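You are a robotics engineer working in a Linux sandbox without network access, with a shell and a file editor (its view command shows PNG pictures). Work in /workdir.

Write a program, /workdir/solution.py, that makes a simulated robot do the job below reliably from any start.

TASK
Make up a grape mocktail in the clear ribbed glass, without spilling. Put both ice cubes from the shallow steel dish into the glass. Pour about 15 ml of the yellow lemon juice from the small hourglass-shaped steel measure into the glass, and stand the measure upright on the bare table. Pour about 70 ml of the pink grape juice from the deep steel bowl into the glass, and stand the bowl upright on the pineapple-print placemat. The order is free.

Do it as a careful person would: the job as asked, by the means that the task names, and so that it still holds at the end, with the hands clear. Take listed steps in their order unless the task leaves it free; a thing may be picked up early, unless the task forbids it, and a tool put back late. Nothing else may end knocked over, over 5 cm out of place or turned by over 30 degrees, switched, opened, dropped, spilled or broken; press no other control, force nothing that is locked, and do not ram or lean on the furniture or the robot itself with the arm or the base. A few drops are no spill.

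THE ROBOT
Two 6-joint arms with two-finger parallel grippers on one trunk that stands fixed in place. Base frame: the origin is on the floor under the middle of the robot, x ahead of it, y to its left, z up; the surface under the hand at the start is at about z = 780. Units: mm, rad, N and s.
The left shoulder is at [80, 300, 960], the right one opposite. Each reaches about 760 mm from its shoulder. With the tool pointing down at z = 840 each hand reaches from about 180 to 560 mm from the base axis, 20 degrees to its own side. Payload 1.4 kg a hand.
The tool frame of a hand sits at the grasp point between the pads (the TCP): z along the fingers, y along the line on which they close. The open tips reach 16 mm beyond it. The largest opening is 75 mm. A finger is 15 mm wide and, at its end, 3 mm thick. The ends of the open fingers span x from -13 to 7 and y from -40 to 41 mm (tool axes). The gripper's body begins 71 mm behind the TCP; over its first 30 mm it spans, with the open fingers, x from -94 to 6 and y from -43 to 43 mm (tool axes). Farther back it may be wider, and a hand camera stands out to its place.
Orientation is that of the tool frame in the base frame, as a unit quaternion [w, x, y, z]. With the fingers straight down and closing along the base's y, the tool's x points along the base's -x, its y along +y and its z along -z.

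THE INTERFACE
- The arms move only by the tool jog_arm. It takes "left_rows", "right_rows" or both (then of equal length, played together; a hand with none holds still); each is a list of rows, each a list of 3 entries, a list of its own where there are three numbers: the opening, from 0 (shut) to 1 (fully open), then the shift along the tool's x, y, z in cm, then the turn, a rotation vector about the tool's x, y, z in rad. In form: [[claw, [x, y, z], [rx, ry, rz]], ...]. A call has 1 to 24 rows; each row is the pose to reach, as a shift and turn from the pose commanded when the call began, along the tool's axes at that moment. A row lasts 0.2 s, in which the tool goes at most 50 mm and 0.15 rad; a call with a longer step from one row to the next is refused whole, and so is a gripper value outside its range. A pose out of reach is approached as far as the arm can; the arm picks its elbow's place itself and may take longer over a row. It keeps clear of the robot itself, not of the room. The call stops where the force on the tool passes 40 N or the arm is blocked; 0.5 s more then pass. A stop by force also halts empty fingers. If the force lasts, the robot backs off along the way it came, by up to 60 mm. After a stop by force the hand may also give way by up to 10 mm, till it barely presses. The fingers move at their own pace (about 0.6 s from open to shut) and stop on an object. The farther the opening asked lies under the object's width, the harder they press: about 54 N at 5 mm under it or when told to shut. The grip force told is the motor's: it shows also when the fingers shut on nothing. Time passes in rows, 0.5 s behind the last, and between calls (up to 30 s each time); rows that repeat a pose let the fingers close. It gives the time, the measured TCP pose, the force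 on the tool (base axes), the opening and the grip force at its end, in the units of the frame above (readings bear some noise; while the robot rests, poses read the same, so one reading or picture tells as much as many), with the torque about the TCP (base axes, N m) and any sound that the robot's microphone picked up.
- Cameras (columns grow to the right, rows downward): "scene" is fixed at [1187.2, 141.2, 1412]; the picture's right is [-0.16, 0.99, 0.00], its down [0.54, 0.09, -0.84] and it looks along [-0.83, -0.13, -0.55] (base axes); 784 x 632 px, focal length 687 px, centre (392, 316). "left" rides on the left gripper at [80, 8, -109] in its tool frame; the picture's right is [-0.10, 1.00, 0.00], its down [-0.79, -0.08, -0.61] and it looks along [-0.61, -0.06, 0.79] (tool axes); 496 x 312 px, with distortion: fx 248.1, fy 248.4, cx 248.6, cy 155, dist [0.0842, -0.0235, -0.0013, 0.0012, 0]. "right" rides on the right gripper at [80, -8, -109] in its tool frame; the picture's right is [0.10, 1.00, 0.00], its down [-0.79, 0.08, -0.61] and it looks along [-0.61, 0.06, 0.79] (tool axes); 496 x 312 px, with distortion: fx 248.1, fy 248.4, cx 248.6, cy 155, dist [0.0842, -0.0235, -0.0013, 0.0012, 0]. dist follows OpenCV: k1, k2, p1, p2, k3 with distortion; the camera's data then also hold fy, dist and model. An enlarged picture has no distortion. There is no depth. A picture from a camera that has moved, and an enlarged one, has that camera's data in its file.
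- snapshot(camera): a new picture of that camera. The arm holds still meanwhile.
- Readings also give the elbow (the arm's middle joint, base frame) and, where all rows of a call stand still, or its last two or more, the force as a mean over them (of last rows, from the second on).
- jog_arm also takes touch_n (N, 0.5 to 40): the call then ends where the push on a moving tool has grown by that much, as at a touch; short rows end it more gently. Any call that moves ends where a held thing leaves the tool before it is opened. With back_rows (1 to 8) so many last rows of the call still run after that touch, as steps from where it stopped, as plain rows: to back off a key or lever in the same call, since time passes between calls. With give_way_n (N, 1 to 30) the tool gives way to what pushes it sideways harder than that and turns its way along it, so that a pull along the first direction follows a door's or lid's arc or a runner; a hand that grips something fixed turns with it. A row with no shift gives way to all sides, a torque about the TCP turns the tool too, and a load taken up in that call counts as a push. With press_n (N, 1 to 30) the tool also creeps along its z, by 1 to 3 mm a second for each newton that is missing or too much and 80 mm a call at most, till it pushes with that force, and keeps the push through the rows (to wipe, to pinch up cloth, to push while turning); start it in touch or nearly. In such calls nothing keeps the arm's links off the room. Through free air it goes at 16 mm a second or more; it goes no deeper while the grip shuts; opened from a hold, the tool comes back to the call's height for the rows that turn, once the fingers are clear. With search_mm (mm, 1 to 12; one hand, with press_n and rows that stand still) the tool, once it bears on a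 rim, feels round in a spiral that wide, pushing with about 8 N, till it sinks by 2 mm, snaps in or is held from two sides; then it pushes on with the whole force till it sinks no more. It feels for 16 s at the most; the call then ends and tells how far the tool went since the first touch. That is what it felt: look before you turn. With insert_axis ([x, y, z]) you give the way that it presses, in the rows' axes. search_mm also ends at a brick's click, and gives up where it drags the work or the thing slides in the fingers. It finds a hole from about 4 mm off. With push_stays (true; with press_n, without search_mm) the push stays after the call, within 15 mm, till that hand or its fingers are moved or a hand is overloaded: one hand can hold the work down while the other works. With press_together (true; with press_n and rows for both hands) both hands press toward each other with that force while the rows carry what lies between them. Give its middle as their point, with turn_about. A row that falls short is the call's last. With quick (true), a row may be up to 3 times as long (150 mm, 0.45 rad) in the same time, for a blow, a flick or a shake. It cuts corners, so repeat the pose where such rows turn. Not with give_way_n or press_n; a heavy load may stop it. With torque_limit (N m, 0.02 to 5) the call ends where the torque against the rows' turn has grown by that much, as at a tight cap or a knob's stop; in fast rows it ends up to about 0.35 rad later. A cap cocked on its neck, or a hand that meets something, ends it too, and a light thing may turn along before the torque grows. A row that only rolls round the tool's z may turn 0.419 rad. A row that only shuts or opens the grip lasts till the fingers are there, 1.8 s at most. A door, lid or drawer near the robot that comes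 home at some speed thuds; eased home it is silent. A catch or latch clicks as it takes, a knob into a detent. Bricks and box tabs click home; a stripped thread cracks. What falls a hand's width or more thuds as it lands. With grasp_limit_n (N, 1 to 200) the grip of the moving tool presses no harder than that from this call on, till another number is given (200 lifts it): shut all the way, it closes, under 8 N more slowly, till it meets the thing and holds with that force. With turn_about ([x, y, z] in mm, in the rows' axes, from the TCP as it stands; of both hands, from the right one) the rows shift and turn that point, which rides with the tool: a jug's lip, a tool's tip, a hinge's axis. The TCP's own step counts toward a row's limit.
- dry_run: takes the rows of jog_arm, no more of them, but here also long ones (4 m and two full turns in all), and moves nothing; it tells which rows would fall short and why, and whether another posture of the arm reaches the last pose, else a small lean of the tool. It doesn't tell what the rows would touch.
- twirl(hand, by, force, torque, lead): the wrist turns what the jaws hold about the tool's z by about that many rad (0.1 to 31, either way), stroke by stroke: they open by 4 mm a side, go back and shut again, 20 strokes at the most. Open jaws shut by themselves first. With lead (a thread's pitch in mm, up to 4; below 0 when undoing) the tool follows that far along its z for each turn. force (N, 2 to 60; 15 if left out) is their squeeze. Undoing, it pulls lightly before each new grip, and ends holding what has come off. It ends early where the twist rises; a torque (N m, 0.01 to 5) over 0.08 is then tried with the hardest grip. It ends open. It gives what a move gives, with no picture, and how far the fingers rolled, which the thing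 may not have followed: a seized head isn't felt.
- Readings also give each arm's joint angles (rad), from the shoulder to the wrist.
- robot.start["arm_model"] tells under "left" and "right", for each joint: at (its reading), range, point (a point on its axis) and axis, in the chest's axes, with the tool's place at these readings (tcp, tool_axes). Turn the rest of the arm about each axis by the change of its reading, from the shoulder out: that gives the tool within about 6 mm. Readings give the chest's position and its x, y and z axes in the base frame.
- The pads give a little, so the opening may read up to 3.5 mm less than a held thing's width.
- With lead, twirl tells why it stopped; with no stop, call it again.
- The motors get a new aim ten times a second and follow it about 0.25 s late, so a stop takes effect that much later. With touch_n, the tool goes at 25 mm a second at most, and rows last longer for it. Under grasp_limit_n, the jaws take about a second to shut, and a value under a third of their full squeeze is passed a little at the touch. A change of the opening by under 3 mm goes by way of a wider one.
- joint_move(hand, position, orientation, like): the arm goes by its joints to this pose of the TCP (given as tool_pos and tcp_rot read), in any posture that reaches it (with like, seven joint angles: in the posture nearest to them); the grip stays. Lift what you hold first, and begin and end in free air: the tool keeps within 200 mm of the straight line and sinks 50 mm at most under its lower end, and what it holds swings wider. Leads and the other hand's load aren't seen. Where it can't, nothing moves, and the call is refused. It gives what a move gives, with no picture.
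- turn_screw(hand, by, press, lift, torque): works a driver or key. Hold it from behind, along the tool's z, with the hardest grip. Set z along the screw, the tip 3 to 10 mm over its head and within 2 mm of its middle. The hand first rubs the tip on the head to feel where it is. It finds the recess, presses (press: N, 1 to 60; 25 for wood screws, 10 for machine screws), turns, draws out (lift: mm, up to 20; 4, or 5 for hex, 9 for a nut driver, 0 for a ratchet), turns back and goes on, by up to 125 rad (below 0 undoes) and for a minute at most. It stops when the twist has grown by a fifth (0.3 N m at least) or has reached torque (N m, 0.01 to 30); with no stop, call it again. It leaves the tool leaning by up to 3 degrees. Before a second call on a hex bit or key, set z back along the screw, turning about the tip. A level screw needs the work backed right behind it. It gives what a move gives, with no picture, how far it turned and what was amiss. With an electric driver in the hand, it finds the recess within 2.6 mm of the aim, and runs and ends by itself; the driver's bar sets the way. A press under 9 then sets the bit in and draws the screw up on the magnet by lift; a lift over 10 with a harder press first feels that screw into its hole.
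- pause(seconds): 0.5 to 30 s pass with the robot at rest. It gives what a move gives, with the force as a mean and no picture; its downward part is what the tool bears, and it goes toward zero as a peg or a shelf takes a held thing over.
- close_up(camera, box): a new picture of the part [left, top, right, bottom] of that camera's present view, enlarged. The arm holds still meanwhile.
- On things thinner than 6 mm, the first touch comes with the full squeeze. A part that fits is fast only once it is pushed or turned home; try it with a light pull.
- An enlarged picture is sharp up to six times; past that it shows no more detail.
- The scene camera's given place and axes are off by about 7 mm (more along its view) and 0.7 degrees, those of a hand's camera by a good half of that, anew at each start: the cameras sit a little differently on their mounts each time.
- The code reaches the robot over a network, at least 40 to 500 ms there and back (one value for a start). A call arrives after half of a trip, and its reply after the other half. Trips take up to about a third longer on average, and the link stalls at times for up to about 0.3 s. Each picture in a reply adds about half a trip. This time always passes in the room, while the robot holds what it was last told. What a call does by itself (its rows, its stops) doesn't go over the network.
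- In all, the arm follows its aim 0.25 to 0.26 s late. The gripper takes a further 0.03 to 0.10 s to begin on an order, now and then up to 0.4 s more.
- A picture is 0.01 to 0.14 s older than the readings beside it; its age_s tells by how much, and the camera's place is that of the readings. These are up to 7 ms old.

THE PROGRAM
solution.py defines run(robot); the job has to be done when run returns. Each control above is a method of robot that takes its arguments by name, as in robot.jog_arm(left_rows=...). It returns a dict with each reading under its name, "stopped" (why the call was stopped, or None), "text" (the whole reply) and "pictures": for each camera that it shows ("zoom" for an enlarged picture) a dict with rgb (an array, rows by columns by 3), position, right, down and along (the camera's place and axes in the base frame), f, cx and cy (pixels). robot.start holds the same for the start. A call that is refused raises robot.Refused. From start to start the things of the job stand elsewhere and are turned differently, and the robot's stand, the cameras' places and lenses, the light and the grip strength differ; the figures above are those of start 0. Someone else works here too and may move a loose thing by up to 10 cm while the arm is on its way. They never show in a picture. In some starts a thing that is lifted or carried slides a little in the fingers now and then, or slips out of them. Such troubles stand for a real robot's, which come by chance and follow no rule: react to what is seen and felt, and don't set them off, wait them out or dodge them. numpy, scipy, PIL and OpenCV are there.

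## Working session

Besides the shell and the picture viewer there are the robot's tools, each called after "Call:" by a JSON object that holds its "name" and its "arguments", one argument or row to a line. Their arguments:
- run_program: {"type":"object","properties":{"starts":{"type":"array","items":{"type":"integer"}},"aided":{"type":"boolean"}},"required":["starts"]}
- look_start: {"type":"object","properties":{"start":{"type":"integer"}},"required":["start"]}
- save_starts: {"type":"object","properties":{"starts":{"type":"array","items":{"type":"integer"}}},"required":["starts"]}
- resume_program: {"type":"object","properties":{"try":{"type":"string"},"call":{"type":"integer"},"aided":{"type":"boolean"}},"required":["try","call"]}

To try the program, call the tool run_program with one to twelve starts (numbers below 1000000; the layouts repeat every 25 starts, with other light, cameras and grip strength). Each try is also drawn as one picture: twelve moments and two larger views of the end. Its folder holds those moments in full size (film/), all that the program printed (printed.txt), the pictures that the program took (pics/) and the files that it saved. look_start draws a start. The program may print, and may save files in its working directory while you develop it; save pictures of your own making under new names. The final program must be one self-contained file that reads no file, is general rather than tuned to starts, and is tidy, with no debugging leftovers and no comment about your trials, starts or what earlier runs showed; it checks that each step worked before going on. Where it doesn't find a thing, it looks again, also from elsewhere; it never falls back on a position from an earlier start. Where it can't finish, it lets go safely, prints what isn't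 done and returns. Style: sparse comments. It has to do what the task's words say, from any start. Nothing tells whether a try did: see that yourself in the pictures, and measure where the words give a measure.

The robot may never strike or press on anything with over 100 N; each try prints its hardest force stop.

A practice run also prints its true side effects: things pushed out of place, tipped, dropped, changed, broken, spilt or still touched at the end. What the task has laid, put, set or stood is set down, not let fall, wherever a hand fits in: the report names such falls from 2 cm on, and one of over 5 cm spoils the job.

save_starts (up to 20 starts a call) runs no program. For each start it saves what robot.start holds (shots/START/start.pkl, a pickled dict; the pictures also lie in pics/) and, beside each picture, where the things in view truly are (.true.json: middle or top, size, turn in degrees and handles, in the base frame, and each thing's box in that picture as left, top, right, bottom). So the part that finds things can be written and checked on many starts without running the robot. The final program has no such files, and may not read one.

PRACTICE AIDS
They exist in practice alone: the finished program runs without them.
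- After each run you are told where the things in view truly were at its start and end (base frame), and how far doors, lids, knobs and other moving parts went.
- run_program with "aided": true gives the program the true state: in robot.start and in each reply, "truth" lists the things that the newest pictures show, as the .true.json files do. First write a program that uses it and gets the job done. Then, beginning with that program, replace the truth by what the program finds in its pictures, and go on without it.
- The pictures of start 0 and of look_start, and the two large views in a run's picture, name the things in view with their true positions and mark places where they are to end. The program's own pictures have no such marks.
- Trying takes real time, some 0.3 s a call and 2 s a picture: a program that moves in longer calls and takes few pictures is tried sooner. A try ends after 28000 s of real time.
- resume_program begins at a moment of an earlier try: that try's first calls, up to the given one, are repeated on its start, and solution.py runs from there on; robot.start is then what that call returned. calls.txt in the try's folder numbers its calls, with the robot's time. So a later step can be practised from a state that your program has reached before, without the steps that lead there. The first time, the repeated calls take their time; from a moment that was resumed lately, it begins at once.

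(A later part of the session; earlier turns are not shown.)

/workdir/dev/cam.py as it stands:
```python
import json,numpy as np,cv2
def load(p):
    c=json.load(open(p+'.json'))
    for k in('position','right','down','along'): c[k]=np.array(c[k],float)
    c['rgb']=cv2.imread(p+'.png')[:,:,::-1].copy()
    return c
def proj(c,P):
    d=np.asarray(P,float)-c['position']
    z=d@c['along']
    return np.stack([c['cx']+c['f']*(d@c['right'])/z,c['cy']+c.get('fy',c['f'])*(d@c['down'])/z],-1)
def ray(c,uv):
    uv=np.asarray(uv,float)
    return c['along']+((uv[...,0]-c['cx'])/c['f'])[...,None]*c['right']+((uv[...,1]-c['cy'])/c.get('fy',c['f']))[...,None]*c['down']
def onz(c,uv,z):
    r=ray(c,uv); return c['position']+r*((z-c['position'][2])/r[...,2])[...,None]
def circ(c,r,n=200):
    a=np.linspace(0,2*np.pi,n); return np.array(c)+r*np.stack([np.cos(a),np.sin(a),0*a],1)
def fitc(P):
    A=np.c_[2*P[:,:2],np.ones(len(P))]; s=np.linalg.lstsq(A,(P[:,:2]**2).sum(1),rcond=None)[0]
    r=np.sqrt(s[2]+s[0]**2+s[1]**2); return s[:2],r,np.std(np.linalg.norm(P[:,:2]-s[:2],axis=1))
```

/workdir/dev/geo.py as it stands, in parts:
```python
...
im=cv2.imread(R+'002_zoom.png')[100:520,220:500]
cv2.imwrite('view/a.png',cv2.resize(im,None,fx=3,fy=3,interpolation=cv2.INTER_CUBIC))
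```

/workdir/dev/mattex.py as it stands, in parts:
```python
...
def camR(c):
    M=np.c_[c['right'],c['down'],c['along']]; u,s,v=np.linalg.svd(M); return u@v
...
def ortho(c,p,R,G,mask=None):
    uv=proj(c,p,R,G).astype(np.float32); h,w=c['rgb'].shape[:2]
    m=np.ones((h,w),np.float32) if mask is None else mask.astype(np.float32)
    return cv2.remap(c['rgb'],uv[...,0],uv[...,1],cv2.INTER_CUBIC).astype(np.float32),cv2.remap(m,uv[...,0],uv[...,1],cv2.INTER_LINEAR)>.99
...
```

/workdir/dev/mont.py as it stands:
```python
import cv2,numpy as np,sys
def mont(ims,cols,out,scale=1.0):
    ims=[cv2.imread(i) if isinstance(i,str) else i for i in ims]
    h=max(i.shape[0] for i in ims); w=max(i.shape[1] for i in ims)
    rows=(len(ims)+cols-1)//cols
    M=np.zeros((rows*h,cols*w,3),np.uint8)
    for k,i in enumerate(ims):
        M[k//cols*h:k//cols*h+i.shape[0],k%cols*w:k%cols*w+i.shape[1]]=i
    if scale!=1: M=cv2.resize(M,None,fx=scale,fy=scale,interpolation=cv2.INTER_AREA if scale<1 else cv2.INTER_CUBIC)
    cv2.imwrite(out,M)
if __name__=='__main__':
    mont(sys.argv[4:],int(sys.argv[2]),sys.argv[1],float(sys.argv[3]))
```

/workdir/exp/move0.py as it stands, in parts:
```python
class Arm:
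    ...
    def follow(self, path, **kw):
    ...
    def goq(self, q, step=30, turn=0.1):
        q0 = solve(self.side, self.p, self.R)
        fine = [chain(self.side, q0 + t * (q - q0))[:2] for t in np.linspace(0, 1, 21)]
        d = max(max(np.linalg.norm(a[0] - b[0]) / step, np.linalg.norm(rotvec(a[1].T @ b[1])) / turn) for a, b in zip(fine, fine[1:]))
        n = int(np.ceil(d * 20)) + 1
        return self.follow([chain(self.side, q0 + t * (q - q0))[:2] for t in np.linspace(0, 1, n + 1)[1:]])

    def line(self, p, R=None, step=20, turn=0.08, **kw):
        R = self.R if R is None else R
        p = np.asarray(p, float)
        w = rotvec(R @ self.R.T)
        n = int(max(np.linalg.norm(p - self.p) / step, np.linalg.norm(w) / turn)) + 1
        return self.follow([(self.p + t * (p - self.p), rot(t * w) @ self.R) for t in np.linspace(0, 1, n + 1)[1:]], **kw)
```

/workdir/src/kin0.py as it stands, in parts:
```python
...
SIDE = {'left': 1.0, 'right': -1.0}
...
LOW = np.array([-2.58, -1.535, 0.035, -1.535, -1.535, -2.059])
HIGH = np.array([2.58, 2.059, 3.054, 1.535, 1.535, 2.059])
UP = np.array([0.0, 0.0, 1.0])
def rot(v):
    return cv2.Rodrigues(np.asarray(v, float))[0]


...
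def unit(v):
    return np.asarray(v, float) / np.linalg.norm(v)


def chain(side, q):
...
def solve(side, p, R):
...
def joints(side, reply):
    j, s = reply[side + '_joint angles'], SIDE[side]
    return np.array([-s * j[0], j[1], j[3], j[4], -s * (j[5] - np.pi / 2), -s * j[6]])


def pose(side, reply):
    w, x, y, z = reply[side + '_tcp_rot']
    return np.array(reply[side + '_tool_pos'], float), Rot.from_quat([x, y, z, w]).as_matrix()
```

```bash
cd /workdir; cat > exp/shape.py <<'E'

def run(robot):
    arms={s:Arm(robot,s) for s in SIDE}
    a=arms['right']; s='right'
    a.line(a.p+110*UP)
    c=robot.start['pictures']['scene']
    out=[]
    P=np.array([470,-150,1080.]); v=unit(P-c['position'])
    def pix(X):
        d=X-c['position']; return np.array([c['cx']+c['f']*(d@c['right'])/(d@c['along']),c['cy']+c['f']*(d@c['down'])/(d@c['along'])])
    for ax,sg in ((0,1),(1,1),(1,-1),(2,-1)):
        best=None
        for t in np.linspace(0,2*np.pi,72):
            e=rot(v*t)@unit(np.cross(v,UP)); R=np.zeros((3,3)); R[:,ax]=sg*v; R[:,(ax+1)%3]=e; R[:,(ax+2)%3]=np.cross(sg*v,e)
            p=P+R@[44,0,60]
            q=solve(s,p,R)
            if q is None: continue
            m=min((q-LOW).min(),(HIGH-q).min())
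            if best is None or m>best[0]: best=(m,q)
        print(ax,sg,best)
        if best[0]<0.02: continue
        a.goq(best[1])
        for claw in ((1,0.32,0) if ax==0 else (1,) if ax==2 else (0.32,)):
            a.claw=claw; a.follow([(a.p,a.R)]*4)
            for off,hw in (([-30,0,-35],60),([-20,0,-100],130)):
                u=pix(a.p+a.R@off)
                b=[int(max(0,u[0]-hw*1.24)),int(max(0,u[1]-hw)),int(u[0]+hw*1.24),int(u[1]+hw)]
                out.append(dict(ax=ax,claw=claw,pose=pose(s,a.reply),open=a.reply['right_opening'],pic=robot.close_up(camera='scene',box=b)['pictures']['zoom']))
    pickle.dump(out,open('shape.pkl','wb'))
    q0=np.array([.3,.5,1.4,.6,.3,.3]); a.goq(q0)
    np.set_printoptions(precision=3,suppress=True,linewidth=200)
    cur=q0
    for d,n in [(0,3),(.05,5),(.055,2),(.06,2),(.06,5),(.055,2),(.05,2),(.045,2),(.04,2),(.035,2),(.03,2),(.025,2),(.02,2),(.015,2),(0,2),(-.05,5),(-.1,1),(-.2,20),(-.18,1),(-.16,1),(-.14,1),(0,20)]:
        q=q0+d
        a.follow([chain(s,cur+t*(q-cur))[:2] for t in np.linspace(0,1,n+1)[1:]]); cur=q
        print(d,n,joints(s,a.reply)-q0,joints(s,a.reply)-q,a.reply['right_wrist_force'],a.reply['clock'])
    r=robot.pause(seconds=5); print(joints(s,r)-q)
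E
cat src/kin0.py exp/move0.py exp/shape.py > solution.py
```

```text
(no output)
```

Call:
{"name": "run_program", "arguments": {
  "starts": [0],
  "aided": true
}}

```text
start 0: the program crashed; ended at 45 s after 38 calls; force stops 0; side effects: none; picture: runs/005_start0/film.png
truly, at the start (base frame, mm): ice cube middle [339.0, 197.0, 792.0], turned -104.0 degrees; ribbed glass middle [426.0, -60.0, 838.0], turned -100.0 degrees; ice cube middle [408.0, 145.0, 792.0], turned -3.0 degrees; spirit measure middle [368.0, -212.0, 824.0], turned -96.0 degrees; dark wooden table top [670.0, 0.0, 780.0], turned -90.0 degrees; steel bowl middle [728.0, -50.0, 812.0], turned 82.0 degrees; pineapple print placemat middle [648.0, 0.0, 781.0], its own corners [[468.0, 260.0, 781.0], [468.0, -260.0, 781.0], [828.0, -260.0, 781.0], [828.0, 260.0, 781.0]], 100% lying open; ice dish middle [370.0, 170.0, 798.0], turned -90.0 degrees; black grape middle [524.0, 340.0, 791.0], turned -83.0 degrees; black grape middle [515.0, 364.0, 790.0], turned -174.0 degrees; black grape middle [510.0, 391.0, 791.0], turned 67.0 degrees; black grape middle [556.0, 336.0, 791.0], turned 39.0 degrees; black grape middle [557.0, 369.0, 791.0], turned 119.0 degrees; grape dish middle [560.0, 375.0, 798.0], turned -90.0 degrees; black grape middle [586.0, 353.0, 790.0], turned -62.0 degrees; black grape middle [594.0, 331.0, 791.0], turned -145.0 degrees
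truly, at the end (base frame, mm): ice cube middle [339.0, 197.0, 792.0], turned -104.0 degrees; ribbed glass middle [426.0, -60.0, 838.0], turned -100.0 degrees; ice cube middle [408.0, 145.0, 792.0], turned -3.0 degrees; spirit measure middle [368.0, -212.0, 824.0], turned -96.0 degrees; steel bowl middle [728.0, -50.0, 812.0], turned 82.0 degrees; pineapple print placemat middle [648.0, 0.0, 781.0], its own corners [[468.0, 260.0, 781.0], [468.0, -260.0, 781.0], [828.0, -260.0, 781.0], [828.0, 260.0, 781.0]], 100% lying open; ice dish middle [370.0, 170.0, 798.0], turned -90.0 degrees; black grape middle [524.0, 340.0, 791.0], turned -83.0 degrees; black grape middle [515.0, 364.0, 790.0], turned -174.0 degrees; black grape middle [510.0, 391.0, 791.0], turned 67.0 degrees; black grape middle [556.0, 336.0, 791.0], turned 39.0 degrees; black grape middle [557.0, 369.0, 791.0], turned 119.0 degrees; grape dish middle [560.0, 375.0, 798.0], turned -90.0 degrees; black grape middle [586.0, 353.0, 790.0], turned -62.0 degrees; black grape middle [594.0, 331.0, 791.0], turned -145.0 degrees; black grape middle [607.0, 369.0, 790.0], turned 50.0 degrees
0.043 0.048 0.042 0.047] [-0.004 -0.011 -0.007 -0.002 -0.008 -0.003] [1.7, 0.2, 2.1] 30.4
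0.055 2 [0.049 0.043 0.05  0.051 0.045 0.049] [-0.006 -0.012 -0.005 -0.004 -0.01  -0.006] [-4.4, -3.3, 1.9] 31.4
0.06 2 [0.054 0.052 0.056 0.061 0.049 0.054] [-0.006 -0.008 -0.004  0.001 -0.011 -0.006] [-2.5, -2.1, 0.5] 32.4
0.06 5 [0.054 0.052 0.056 0.061 0.049 0.054] [-0.006 -0.008 -0.004  0.001 -0.011 -0.006] [-2.0, -1.2, 0.0] 34.0
0.055 2 [0.053 0.052 0.056 0.058 0.051 0.053] [-0.002 -0.003  0.001  0.003 -0.004 -0.002] [4.2, 1.9, 1.0] 34.9
0.05 2 [0.051 0.052 0.056 0.054 0.051 0.053] [0.001 0.002 0.006 0.004 0.001 0.003] [-2.1, -1.1, -1.8] 35.9
0.045 2 [0.049 0.052 0.043 0.056 0.047 0.053] [ 0.004  0.007 -0.002  0.011  0.002  0.008] [-3.3, -0.4, -1.7] 36.9
0.04 2 [0.044 0.05  0.043 0.042 0.044 0.046] [0.004 0.01  0.003 0.002 0.004 0.006] [2.5, 2.2, 0.9] 37.9
0.035 2 [0.04  0.048 0.036 0.044 0.044 0.044] [0.005 0.013 0.001 0.009 0.009 0.009] [0.2, 0.4, -1.8] 38.8
0.03 2 [0.037 0.045 0.033 0.037 0.038 0.037] [0.007 0.015 0.003 0.007 0.008 0.007] [1.8, 1.3, -1.3] 39.8
0.025 2 [0.028 0.043 0.026 0.037 0.03  0.026] [0.003 0.018 0.001 0.012 0.005 0.001] [-3.0, -0.9, -2.7] 40.8
0.02 2 [0.025 0.036 0.021 0.03  0.03  0.026] [0.005 0.016 0.001 0.01  0.01  0.006] [2.2, 0.5, -0.8] 41.8
0.015 2 [0.019 0.031 0.019 0.025 0.023 0.019] [0.004 0.016 0.004 0.01  0.008 0.004] [-0.9, 0.0, -1.9] 42.8
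0 2 [0.005 0.017 0.003 0.007 0.005 0.005] [0.005 0.017 0.003 0.007 0.005 0.005] [-1.2, -1.1, -2.1] 43.7
-0.05 5 [-0.045 -0.034 -0.047 -0.04  -0.045 -0.043] [0.005 0.016 0.003 0.01  0.005 0.007] [7.1, 1.5, 0.8] 45.3
Traceback (most recent call last):
  File "solution.py", line 134, in run
    a.follow([chain(s,cur+t*(q-cur))[:2] for t in np.linspace(0,1,n+1)[1:]]); cur=q
    ~~~~~~~~^^^^^^^^^^^^^^^^^^^^^^^^^^^^^^^^^^^^^^^^^^^^^^^^^^^^^^^^^^^^^^^^
  File "solution.py", line 79, in follow
    self.reply = self.robot.jog_arm(**{self.side + '_rows': rows}, **kw)
                 ~~~~~~~~~~~~~~~~~~^^^^^^^^^^^^^^^^^^^^^^^^^^^^^^^^^^^^^
Refused: row 1 steps farther than a row can; nothing moved
```

```bash
cd /workdir; head -5 runs/005_start0/printed.txt | cut -c1-200; cat > dev/shape.py <<'E'
import sys; sys.path[:0]=['src','dev']
from mattex import *
from mont import mont
D=pickle.load(open('runs/005_start0/shape.pkl','rb'))
ims=[]
for k,d in enumerate(D):
    c=d['pic']; q=solve('right',*d['pose'])+np.radians([.94,-.41,1.22,-1.15,2.33,2.21]); p,R,_,_=chain('right',q)
    p=p+[-8,-2,0]
    ax=d['ax']; big=k%2
    S=2 if big else 4; n=560
    i,j={0:(1,2),1:(0,2),2:(0,1)}[ax]
    o=np.array([-10 if ax==0 and not big else -30,0,-100 if big else -40.])
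    u=(np.arange(n)-n/2)/S; G=np.zeros((n,n,3))+o; G[...,i]+=u[None,:]; G[...,j]+=u[:,None]
    im,_=ortho(c,c['position'],camR(c),p+G@R.T)
    im=(255*(im.clip(0,255)/255)**.55).astype(np.uint8)[...,::-1].copy()
    st=50 if big else 20
    for t in range(-300,300,st):
        x=int((t-o[i])*S+n/2); y=int((t-o[j])*S+n/2)
        if 0<=x<n: im[::3,x]=(0,255,255); cv2.putText(im,str(t),(x+2,12),0,.4,(0,0,255))
        if 0<=y<n: im[y,::3]=(0,255,255); cv2.putText(im,str(t),(2,y-2),0,.4,(0,0,255))
    cv2.putText(im,f"{'xyz'[i]}{'xyz'[j]} open {d['open']}",(400,550),0,.5,(0,0,255))
    ims.append(im)
print(len(ims))
mont([ims[i] for i in (1,2,5,6,7,len(ims)-1)],3,'view/a.png')
E
python3 dev/shape.py
```

```text
0 1 (np.float64(0.45448082260155576), array([0.39448219, 0.37479861, 1.28256114, 1.08051918, 0.18045167,
       0.00821537]))
1 1 (np.float64(0.4542646238196182), array([ 0.40032882,  0.37580507,  1.28263511,  1.08073538,  0.2048676 ,
       -1.55705375]))
1 -1 (np.float64(0.45426462381961796), array([0.40032882, 0.37580507, 1.28263511, 1.08073538, 0.2048676 ,
10
```

View /workdir/view/a.png

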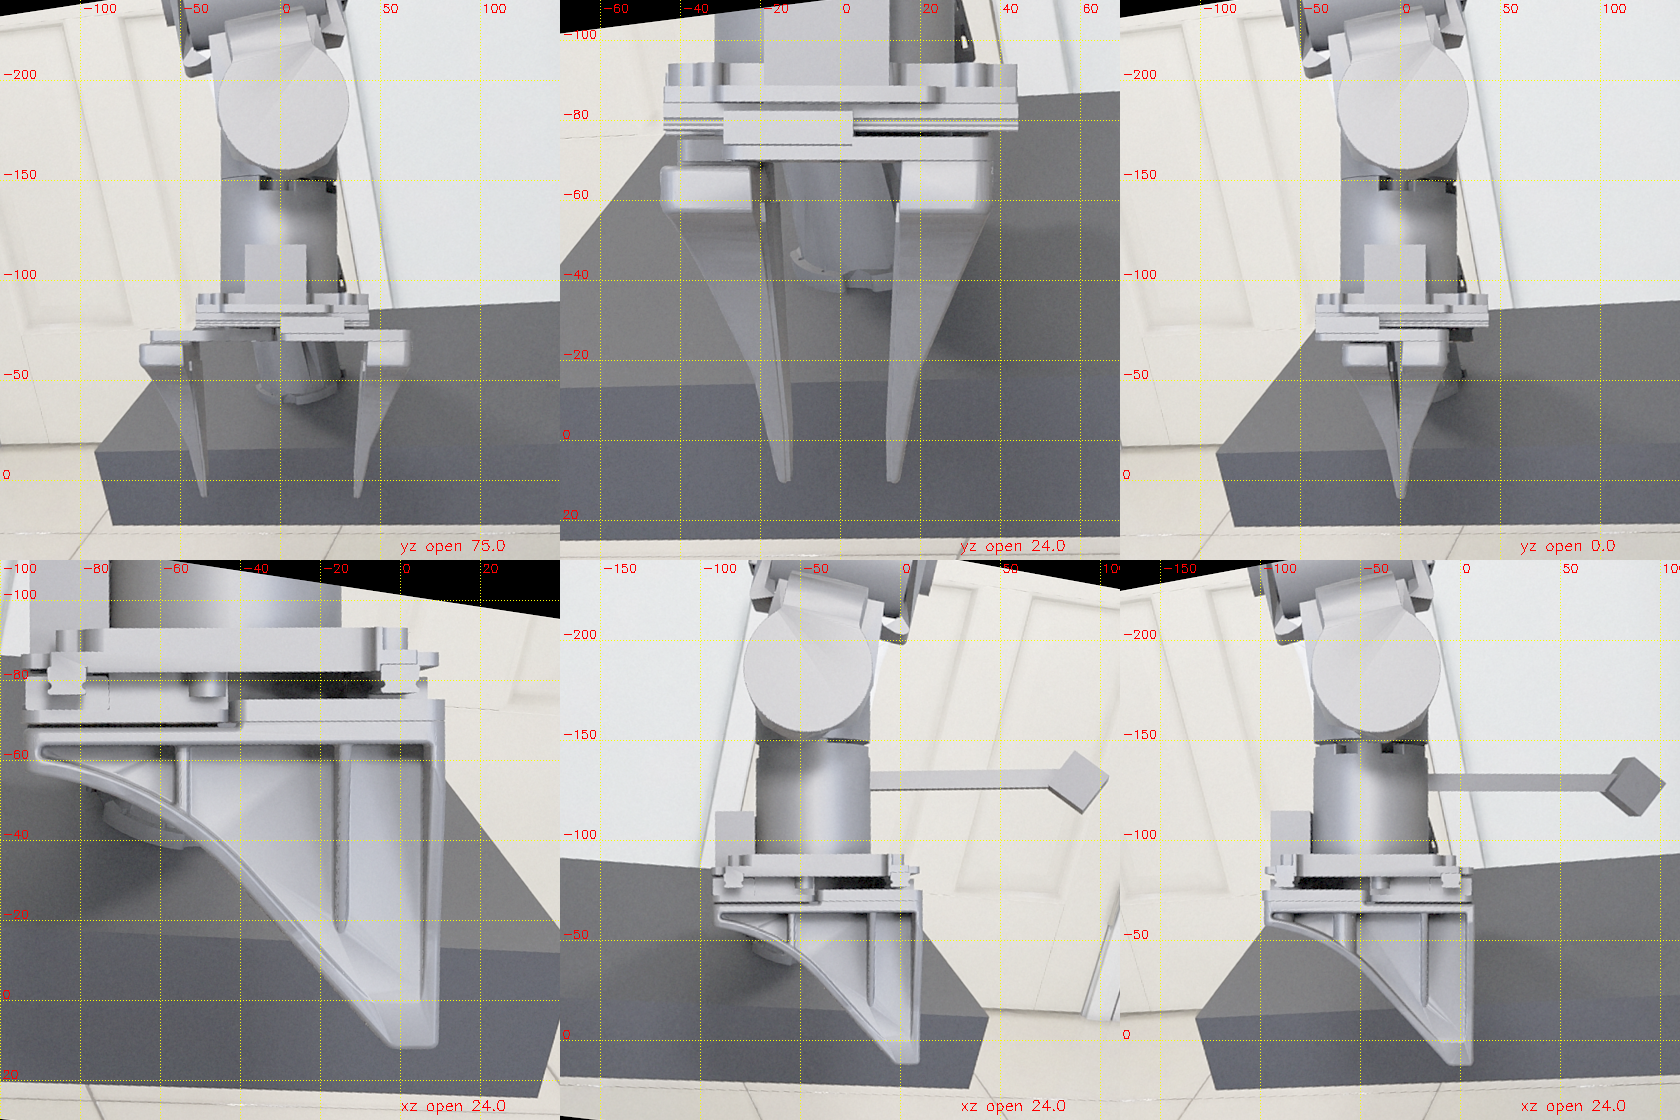

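```bash
cd /workdir; cat > dev/plat.py <<'E'
import sys; sys.path.insert(0,'dev')
from cam import *
np.set_printoptions(precision=0,suppress=True)
def tri(obs):
    A=0;b=0
    for s,uv in obs:
        c=load(f'shots/{s}/pics/000_scene'); r=ray(c,np.array(uv)); r/=np.linalg.norm(r); M=np.eye(3)-np.outer(r,r); A=A+M; b=b+M@c['position']
    return np.linalg.solve(A,b)
print('LF top',tri([(12,(377,90)),(4,(445,183)),(6,(440,803-632)),(16,(315,102)),(7,(1218-784,718-632)),(13,(1303-784,160))][:5]))
print('LF bot',tri([(12,(376,117)),(4,(444,216)),(6,(438,832-632)),(7,(1216-784,747-632))]))
print('RF top',tri([(17,(1174-784,172)),(19,(1352-784,787-632)),(1,(1098-784,166)),(16,(360,463)),(2,(329,832-632))]))
print('RF bot',tri([(17,(1175-784,203)),(1,(1100-784,198)),(16,(361,487)),(2,(331,858-632))]))
print('RB top',tri([(19,(1508-784,815-632)),(16,(176,485)),(17,(1290-784,130))]))
print('pole',tri([(12,(140,198)),(16,(207,254)),(17,(1447-784,290)),(19,(1474-784,1058-632)),(0,(425,202))]))
print('shaker top',tri([(12,(765,388)),(15,(1453-784,636-632)),(0,(432,600)),(14,(380,1242-632))]))
E
python3 dev/plat.py
```

```text
LF top [149. 441. 842.]
LF bot [174. 405. 814.]
RF top [ 162. -445.  861.]
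RF bot [ 159. -447.  795.]
RB top [ -80. -441.  848.]
pole [-54.  -8. 848.]
shaker top [ 939.   70. 1016.]
```

```bash
cd /workdir; mv src/kin0.py dev/kin0.py; cat > src/00_base.py <<'E'
"""Grape mocktail: two ice cubes, then lemon juice, then grape juice go into the ribbed glass.

Lengths are in mm, angles in rad, volumes in ml. A pose is a 4x4 matrix in the table's frame,
which is the base frame as corrected by sighting the placemat with all three cameras.
"""
import cv2
import numpy as np
from scipy.ndimage import map_coordinates, maximum_filter
from scipy.optimize import least_squares
from scipy.spatial.transform import Rotation

DEG = np.pi / 180
X, Y, UP = np.eye(3)
TABLE = 780.0
MAT_TOP = TABLE + 1
MAT_HALF = np.array([180.0, 260.0])
CUBE, CUBE_HEIGHT, DISH_FLOOR = 24.0, 21.0, TABLE + 2


class Trouble(Exception):
    """A step cannot go on as planned."""


# Geometry

def norm(v):
    return np.linalg.norm(v, axis=-1)


def unit(v):
    return v / norm(v)[..., None]


def heading(angle):
    return np.stack([np.cos(angle), np.sin(angle), np.zeros_like(angle)], -1)


def bearing(v):
    return np.arctan2(v[..., 1], v[..., 0])


def wrap(angle, period=2 * np.pi):
    return (angle + period / 2) % period - period / 2


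def around(n):
    return np.arange(n) * 2 * np.pi / n


def combinations(*axes):
    return [a.ravel() for a in np.meshgrid(*axes, indexing='ij')]


def shift(v):
    v = np.asarray(v, float)
    T = np.tile(np.eye(4), v.shape[:-1] + (1, 1))
    T[..., :3, 3] = v
    return T


def turn(axis, angle=1.0):
    v = np.asarray(axis, float) * np.asarray(angle, float)[..., None]
    T = np.tile(np.eye(4), v.shape[:-1] + (1, 1))
    T[..., :3, :3] = Rotation.from_rotvec(v.reshape(-1, 3)).as_matrix().reshape(v.shape + (3,))
    return T


def turn_of(T):
    return Rotation.from_matrix(T[..., :3, :3].reshape(-1, 3, 3)).as_rotvec().reshape(T.shape[:-2] + (3,))


def origin(T):
    return T[..., :3, 3]


def inverse(T):
    return np.linalg.inv(T)


def place(T, points):
    return np.asarray(points, float) @ np.swapaxes(T[..., :3, :3], -1, -2) + (
        T[..., None, :3, 3] if np.ndim(points) > 1 else origin(T))


def lean(T):
    return np.arccos(np.clip(T[..., 2, 2], -1, 1))


def between(a, b, n):
    return a + np.linspace(0, 1, n).reshape((n,) + (1,) * np.ndim(a)) * (b - a)


E
cat > src/10_kin.py <<'E'
# The arms. Joints: yaw, shoulder, elbow, wrist pitch, wrist swing, roll.

SIDES = {'left': 1.0, 'right': -1.0}
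UPPER, FORE, BEND, LINK, HAND, CRANK = 264.0, 252.3, 0.2403, 74.0, 166.4, 44.0
LOW = np.array([-2.58, -1.535, 0.42, -1.535, -1.50, -2.059])
HIGH = np.array([2.58, 2.059, 3.054, 1.535, 1.50, 2.059])
LINK_MASS = np.array([1.2, 0.85, 0.45, 0.35, 0.6])


def root(side):
    return np.array([60.0, 300.0 * SIDES[side], 960.0])


def chain(side, q):
    """Tool pose, and a point on each joint's axis with that axis, of an ideal arm."""
    out = heading(q[..., 0])
    across = np.cross(UP, out)

    def way(a):
        return np.sin(a)[..., None] * out + np.cos(a)[..., None] * UP

    pitch = q[..., 1] + q[..., 2] + q[..., 3]
    shoulder = root(side) + 20 * out
    elbow = shoulder + UPPER * way(q[..., 1])
    wrist = elbow + FORE * way(q[..., 1] + q[..., 2] - BEND)
    knuckle = wrist + LINK * way(pitch)
    T = (shift(knuckle) @ turn(UP, q[..., 0]) @ turn(Y, pitch) @ turn(X, q[..., 4]) @ turn(UP, q[..., 5])
         @ shift([CRANK, 0, HAND]))
    points = np.stack([shoulder - 20 * out, shoulder, elbow, wrist, knuckle, knuckle], -2)
    axes = np.stack([UP + 0 * out, across, across, across, way(pitch + np.pi / 2), T[..., :3, 2]], -2)
    return T, points, axes


def solve(side, T):
    """Joints of an ideal arm for tool poses; NaN where out of reach."""
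    k = place(T, [-CRANK, 0, -HAND]) - root(side)
    yaw = bearing(k)
    M = turn(UP, -yaw) @ T
    pitch = np.arctan2(M[..., 0, 2], M[..., 2, 2]) % (2 * np.pi)
    r = norm(k[..., :2]) - 20 - LINK * np.sin(pitch)
    z = k[..., 2] - LINK * np.cos(pitch)
    c = (r * r + z * z - UPPER ** 2 - FORE ** 2) / (2 * UPPER * FORE)
    bend = np.arccos(np.where(abs(c) <= 1, c, np.nan))
    lift = np.arctan2(r, z) - np.arctan2(FORE * np.sin(bend), UPPER + FORE * c)
    return np.stack([yaw, lift, bend + BEND, pitch - lift - bend - BEND,
                     -np.arcsin(np.clip(M[..., 1, 2], -1, 1)), np.arctan2(M[..., 1, 0], M[..., 1, 1])], -1)


def leeway(q):
    return np.nan_to_num(np.minimum(q - LOW, HIGH - q).min(-1), nan=-9.0)


def weight_torque(points, axes, where, mass):
    return (np.cross(where[..., None, :] - points, -0.00981 * mass * UP) * axes).sum(-1)


def own_torque(side, q):
    T, P, axes = chain(side, q)
    middles = [(P[..., i, :] + P[..., i + 1, :]) / 2 for i in (1, 2, 3, 4)] + [P[..., 4, :] + 60 * T[..., :3, 2]]
    return sum(weight_torque(P, axes, c, m) * (np.arange(6) <= i + 1)
               for i, (c, m) in enumerate(zip(middles, LINK_MASS)))


def small_move(v):
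    return shift(v[..., :3]) @ turn(v[..., 3:])


class Rig:
    """How the real arms and cameras differ from their readings, and where the placemat lies."""

    ARM = {'foot': [3, 3, 3, .15 * DEG, .15 * DEG, .15 * DEG],
           'zero': np.array([1, 1, 1, 1.5, 2, 2.5]) * DEG,
           'sag': np.array([0, .03, .04, .2, .5, 0]) * DEG,
           'mount': [4, 4, 5, .3 * DEG, .3 * DEG, .3 * DEG]}
    SHARED = {'scene': [6, 6, 10, .5 * DEG, .5 * DEG, .5 * DEG],
              'mat': [50, 50, 0, 0, 0, 5 * DEG],
              'trunk': [1.5 * DEG, 1.5 * DEG, .5 * DEG]}
    SAG = np.array([0, .045, .035, .46, 1.3, 0]) * DEG

    def __init__(self):
        spreads = dict(self.SHARED, **{s + k: v for s in SIDES for k, v in self.ARM.items()})
        ends = np.cumsum([len(v) for v in spreads.values()])
        self.part = {k: slice(e - len(v), e) for (k, v), e in zip(spreads.items(), ends)}
        self.spread = np.concatenate(list(spreads.values()))
        self.x = np.zeros(len(self.spread))
        self.mat_guess = np.eye(4)

    def __getitem__(self, name):
        return self.x[self.part[name]] * self.spread[self.part[name]]

    def mat(self):
        return self.mat_guess @ small_move(self['mat'])

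    def stand(self, side):
        foot = root(side) - 110 * UP
        middle = foot * [1, 0, 1]
        return (shift(middle) @ turn(self['trunk']) @ shift(foot - middle) @ small_move(self[side + 'foot'])
                @ shift(-foot))

    def error(self, side, q):
        return self[side + 'zero'] + (self.SAG + self[side + 'sag']) * own_torque(side, np.nan_to_num(q))

    def tool(self, side, q):
        return self.stand(side) @ chain(side, q + self.error(side, q))[0]

    def joints(self, side, T):
        q = solve(side, inverse(self.stand(side)) @ T)
        return q - self.error(side, q)

    def adjust(self, misses, rounds=3):
        """Robust Gauss-Newton on the misses (in standard deviations), held by the prior spreads."""
        for _ in range(rounds):
            r, columns = misses(), []
            for i in range(len(self.x)):
                self.x[i] += 1e-3
                columns.append((misses() - r) * 1e3 if self.spread[i] else 0 * r)
                self.x[i] -= 1e-3
            J = np.array(columns)
            weighted = J / (1 + (r / 1.5) ** 2)
            self.x -= np.linalg.solve(weighted @ J.T + np.eye(len(self.x)), weighted @ r + self.x)


E
cat > dev/layouts.py <<'E'
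import json,numpy as np
def layout(s):
    T={}
    for c in ('scene','left','right'):
        for t in json.load(open(f'/workdir/shots/{s}/pics/000_{c}.true.json'))['things']:
            T.setdefault(t['name'],{})[tuple(t.get('centre',t.get('top')))]=t
    one=lambda n:np.array(list(T[n])[0][:2])
    mat=list(T['pineapple print placemat'].values())[0]; o=np.array(mat['own_corners'])
    e=(o[3]-o[0])[:2]; yaw=np.round(np.arctan2(e[1],e[0])/np.pi*4)*np.pi/4; c=np.array(mat['centre'][:2])
    R=np.array([[np.cos(yaw),-np.sin(yaw)],[np.sin(yaw),np.cos(yaw)]])
    return dict(glass=one('ribbed glass'),measure=one('spirit measure'),bowl=one('steel bowl'),mat=c,yaw=yaw,dish=c+R@[-278,170],
       cubes=[(*(c+R@[-309,197]),np.radians(-104)+yaw),(*(c+R@[-240,145]),np.radians(-3)+yaw)])
E
cat > dev/feas.py <<'E'
import sys; sys.path.insert(0,'dev')
exec(open('src/00_base.py').read()+open('src/10_kin.py').read())
from layouts import layout
np.set_printoptions(precision=2,suppress=True,linewidth=200)
DOWN=turn(Y,np.pi)
cam=np.array([[85,0,-128],[-94,30,-58],[-94,-30,-58],[8,30,-60],[8,-30,-60],[-44,0,-166]]);rad=np.array([18,0,0,0,0,35])
def pour(side,G,r,glass,tilts,deltas):
    g,d=combinations(around(36),deltas)
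    V=shift([*glass,920])@turn(UP,g[:,None])@shift([-12,0,0])@turn(Y,tilts[None])@shift([-r,0,0])@turn(UP,d[:,None])
    T=V@G; q=solve(side,T); low=(place(T,cam)[...,2]-rad).min((-1,-2))
    m=np.where(low>830,leeway(q).min(1),-9); return m.max()
for s in range(25):
    L=layout(s); out=f'{s:2d} bowl '
    for side in SIDES:
        out+=side[0]+':'
        for b in (-10,22,40,55,70):
            G=shift([63,0,-14])@turn(Y,26*DEG)@turn(UP,np.pi/2)@DOWN
            best=-9
            for flip in (0,np.pi):
                G2=G@turn(UP,flip)@turn(Y,b*DEG*-1)
                T=shift([*L['bowl'],843])@turn(UP,around(72))@G2
                m=leeway(solve(side,T)).max()
                if m>0: m=min(m,pour(side,G2,70,L['glass'],np.radians([15,35,55,75]),np.radians(np.arange(75,286,15))))
                best=max(best,m)
            out+=f'{best:5.2f}' if best>0 else '    -'
        out+='  '
    out+=' jig '
    for side in SIDES:
        out+=side[0]+':'
        for b,z in ((-40,-52),(0,-10),(30,-10)):
            G=shift([0,0,z])@DOWN@turn(Y,-b*DEG)
            T=shift([*L['measure'],868])@turn(UP,around(72))@G
            m=leeway(solve(side,T)).max()
            if m>0: m=min(m,pour(side,G,21,L['glass'],np.radians([0,30,55,80]),np.radians(np.arange(0,360,15)) if z<-20 else np.array([0,np.pi])))
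            out+=f'{m:5.2f}' if m>0 else '    -'
        out+='  '
    print(out)
print(place(DOWN@turn(Y,-22*DEG),[[0,0,1],[-94,0,-58],[8,0,-60]]))
E
python3 dev/feas.py
```

```text
 0 bowl l:    -    -    - 0.14 0.48  r:    -    - 0.37 0.68 0.85   jig l: 0.13    -    -  r: 0.56 0.13 0.06  
 1 bowl l:    -    -    -    -    -  r:    -    -    -    - 0.40   jig l:    -    -    -  r: 0.57 0.21 0.15  
 2 bowl l:    -    -    - 0.23 0.53  r:    -    - 0.03 0.51 0.73   jig l:    -    -    -  r: 0.61 0.24 0.17  
 3 bowl l:    -    -    -    -    -  r: 0.28 0.21 0.58 0.83 0.71   jig l: 0.13    -    -  r: 0.61 0.28 0.19  
 4 bowl l: 0.73 0.77 0.89 0.95 0.82  r:    -    -    - 0.44 0.68   jig l: 0.45 0.12 0.07  r: 0.37    -    -  
 5 bowl l:    -    -    - 0.47 0.61  r:    -    -    - 0.30 0.58   jig l: 0.59 0.36 0.17  r: 0.26    -    -  
 6 bowl l: 0.62 0.67 0.77 0.73 0.55  r:    -    -    -    - 0.18   jig l: 0.56 0.27 0.20  r: 0.27    -    -  
 7 bowl l: 0.25 0.11 0.53 0.80 0.97  r: 0.64 0.79 0.89 0.89 0.77   jig l:    -    -    -  r: 0.60 0.22 0.16  
 8 bowl l: 0.66 0.62 0.73 0.98 0.98  r: 0.22 0.07 0.52 0.79 0.67   jig l:    -    -    -  r: 0.59 0.34 0.20  
 9 bowl l: 0.64 0.78 0.89 1.06 0.97  r: 0.41 0.48 0.75 0.84 0.69   jig l:    -    -    -  r: 0.60 0.31 0.17  
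10 bowl l:    -    -    -    -    -  r: 0.42 0.46 0.74 0.87 0.70   jig l:    -    -    -  r: 0.60 0.33 0.20  
11 bowl l:    -    -    - 0.40 0.64  r:    -    -    -    -    -   jig l:    -    -    -  r: 0.60 0.25 0.17  
12 bowl l:    -    -    -    - 0.23  r: 0.64 0.76 0.90 0.94 0.83   jig l:    -    -    -  r: 0.57 0.15 0.11  
13 bowl l: 0.08    - 0.40 0.71 0.89  r: 0.57 0.63 0.74 0.89 0.91   jig l: 0.44 0.05    -  r:    -    -    -  
14 bowl l: 0.13    - 0.43 0.73 0.90  r: 0.29 0.23 0.59 0.81 0.62   jig l:    -    -    -  r: 0.60 0.34 0.21  
15 bowl l: 0.43 0.47 0.74 0.92 0.80  r: 0.80 0.83 0.94 1.00 0.94   jig l: 0.55 0.15 0.09  r: 0.45    -    -  
16 bowl l:    -    -    -    -    -  r: 0.43 0.49 0.54 0.51 0.33   jig l:    -    -    -  r: 0.51 0.14 0.12  
17 bowl l:    -    -    -    - 0.39  r: 0.28 0.23 0.59 0.84 0.76   jig l: 0.34    -    -  r: 0.59 0.23 0.15  
18 bowl l:    -    -    -    - 0.31  r:    -    -    - 0.32 0.59   jig l: 0.24    -    -  r: 0.35    -    -  
19 bowl l:    -    -    -    -    -  r:    -    - 0.37 0.69 0.66   jig l:    -    -    -  r: 0.59 0.34 0.20  
20 bowl l:    -    -    - 0.07 0.45  r: 0.37 0.39 0.69 0.83 0.64   jig l:    -    -    -  r: 0.61 0.36 0.19  
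21 bowl l:    -    -    -    -    -  r: 0.66 0.67 0.83 0.79 0.59   jig l:    -    -    -  r: 0.63 0.32 0.20  
22 bowl l:    -    -    - 0.45 0.67  r:    -    -    -    -    -   jig l: 0.48 0.17 0.18  r: 0.36    -    -  
23 bowl l: 0.65 0.74 0.89 0.94 0.80  r: 0.40 0.42 0.71 0.94 0.97   jig l:    -    -    -  r: 0.43    -    -  
24 bowl l: 0.49 0.58 0.83 1.03 0.96  r:    -    -    - 0.39 0.64   jig l:    -    -    -  r: 0.59 0.27 0.18  
[[  0.37   0.    -0.93]
 [ 65.43   0.    88.99]
 [-29.89   0.    52.63]]
```

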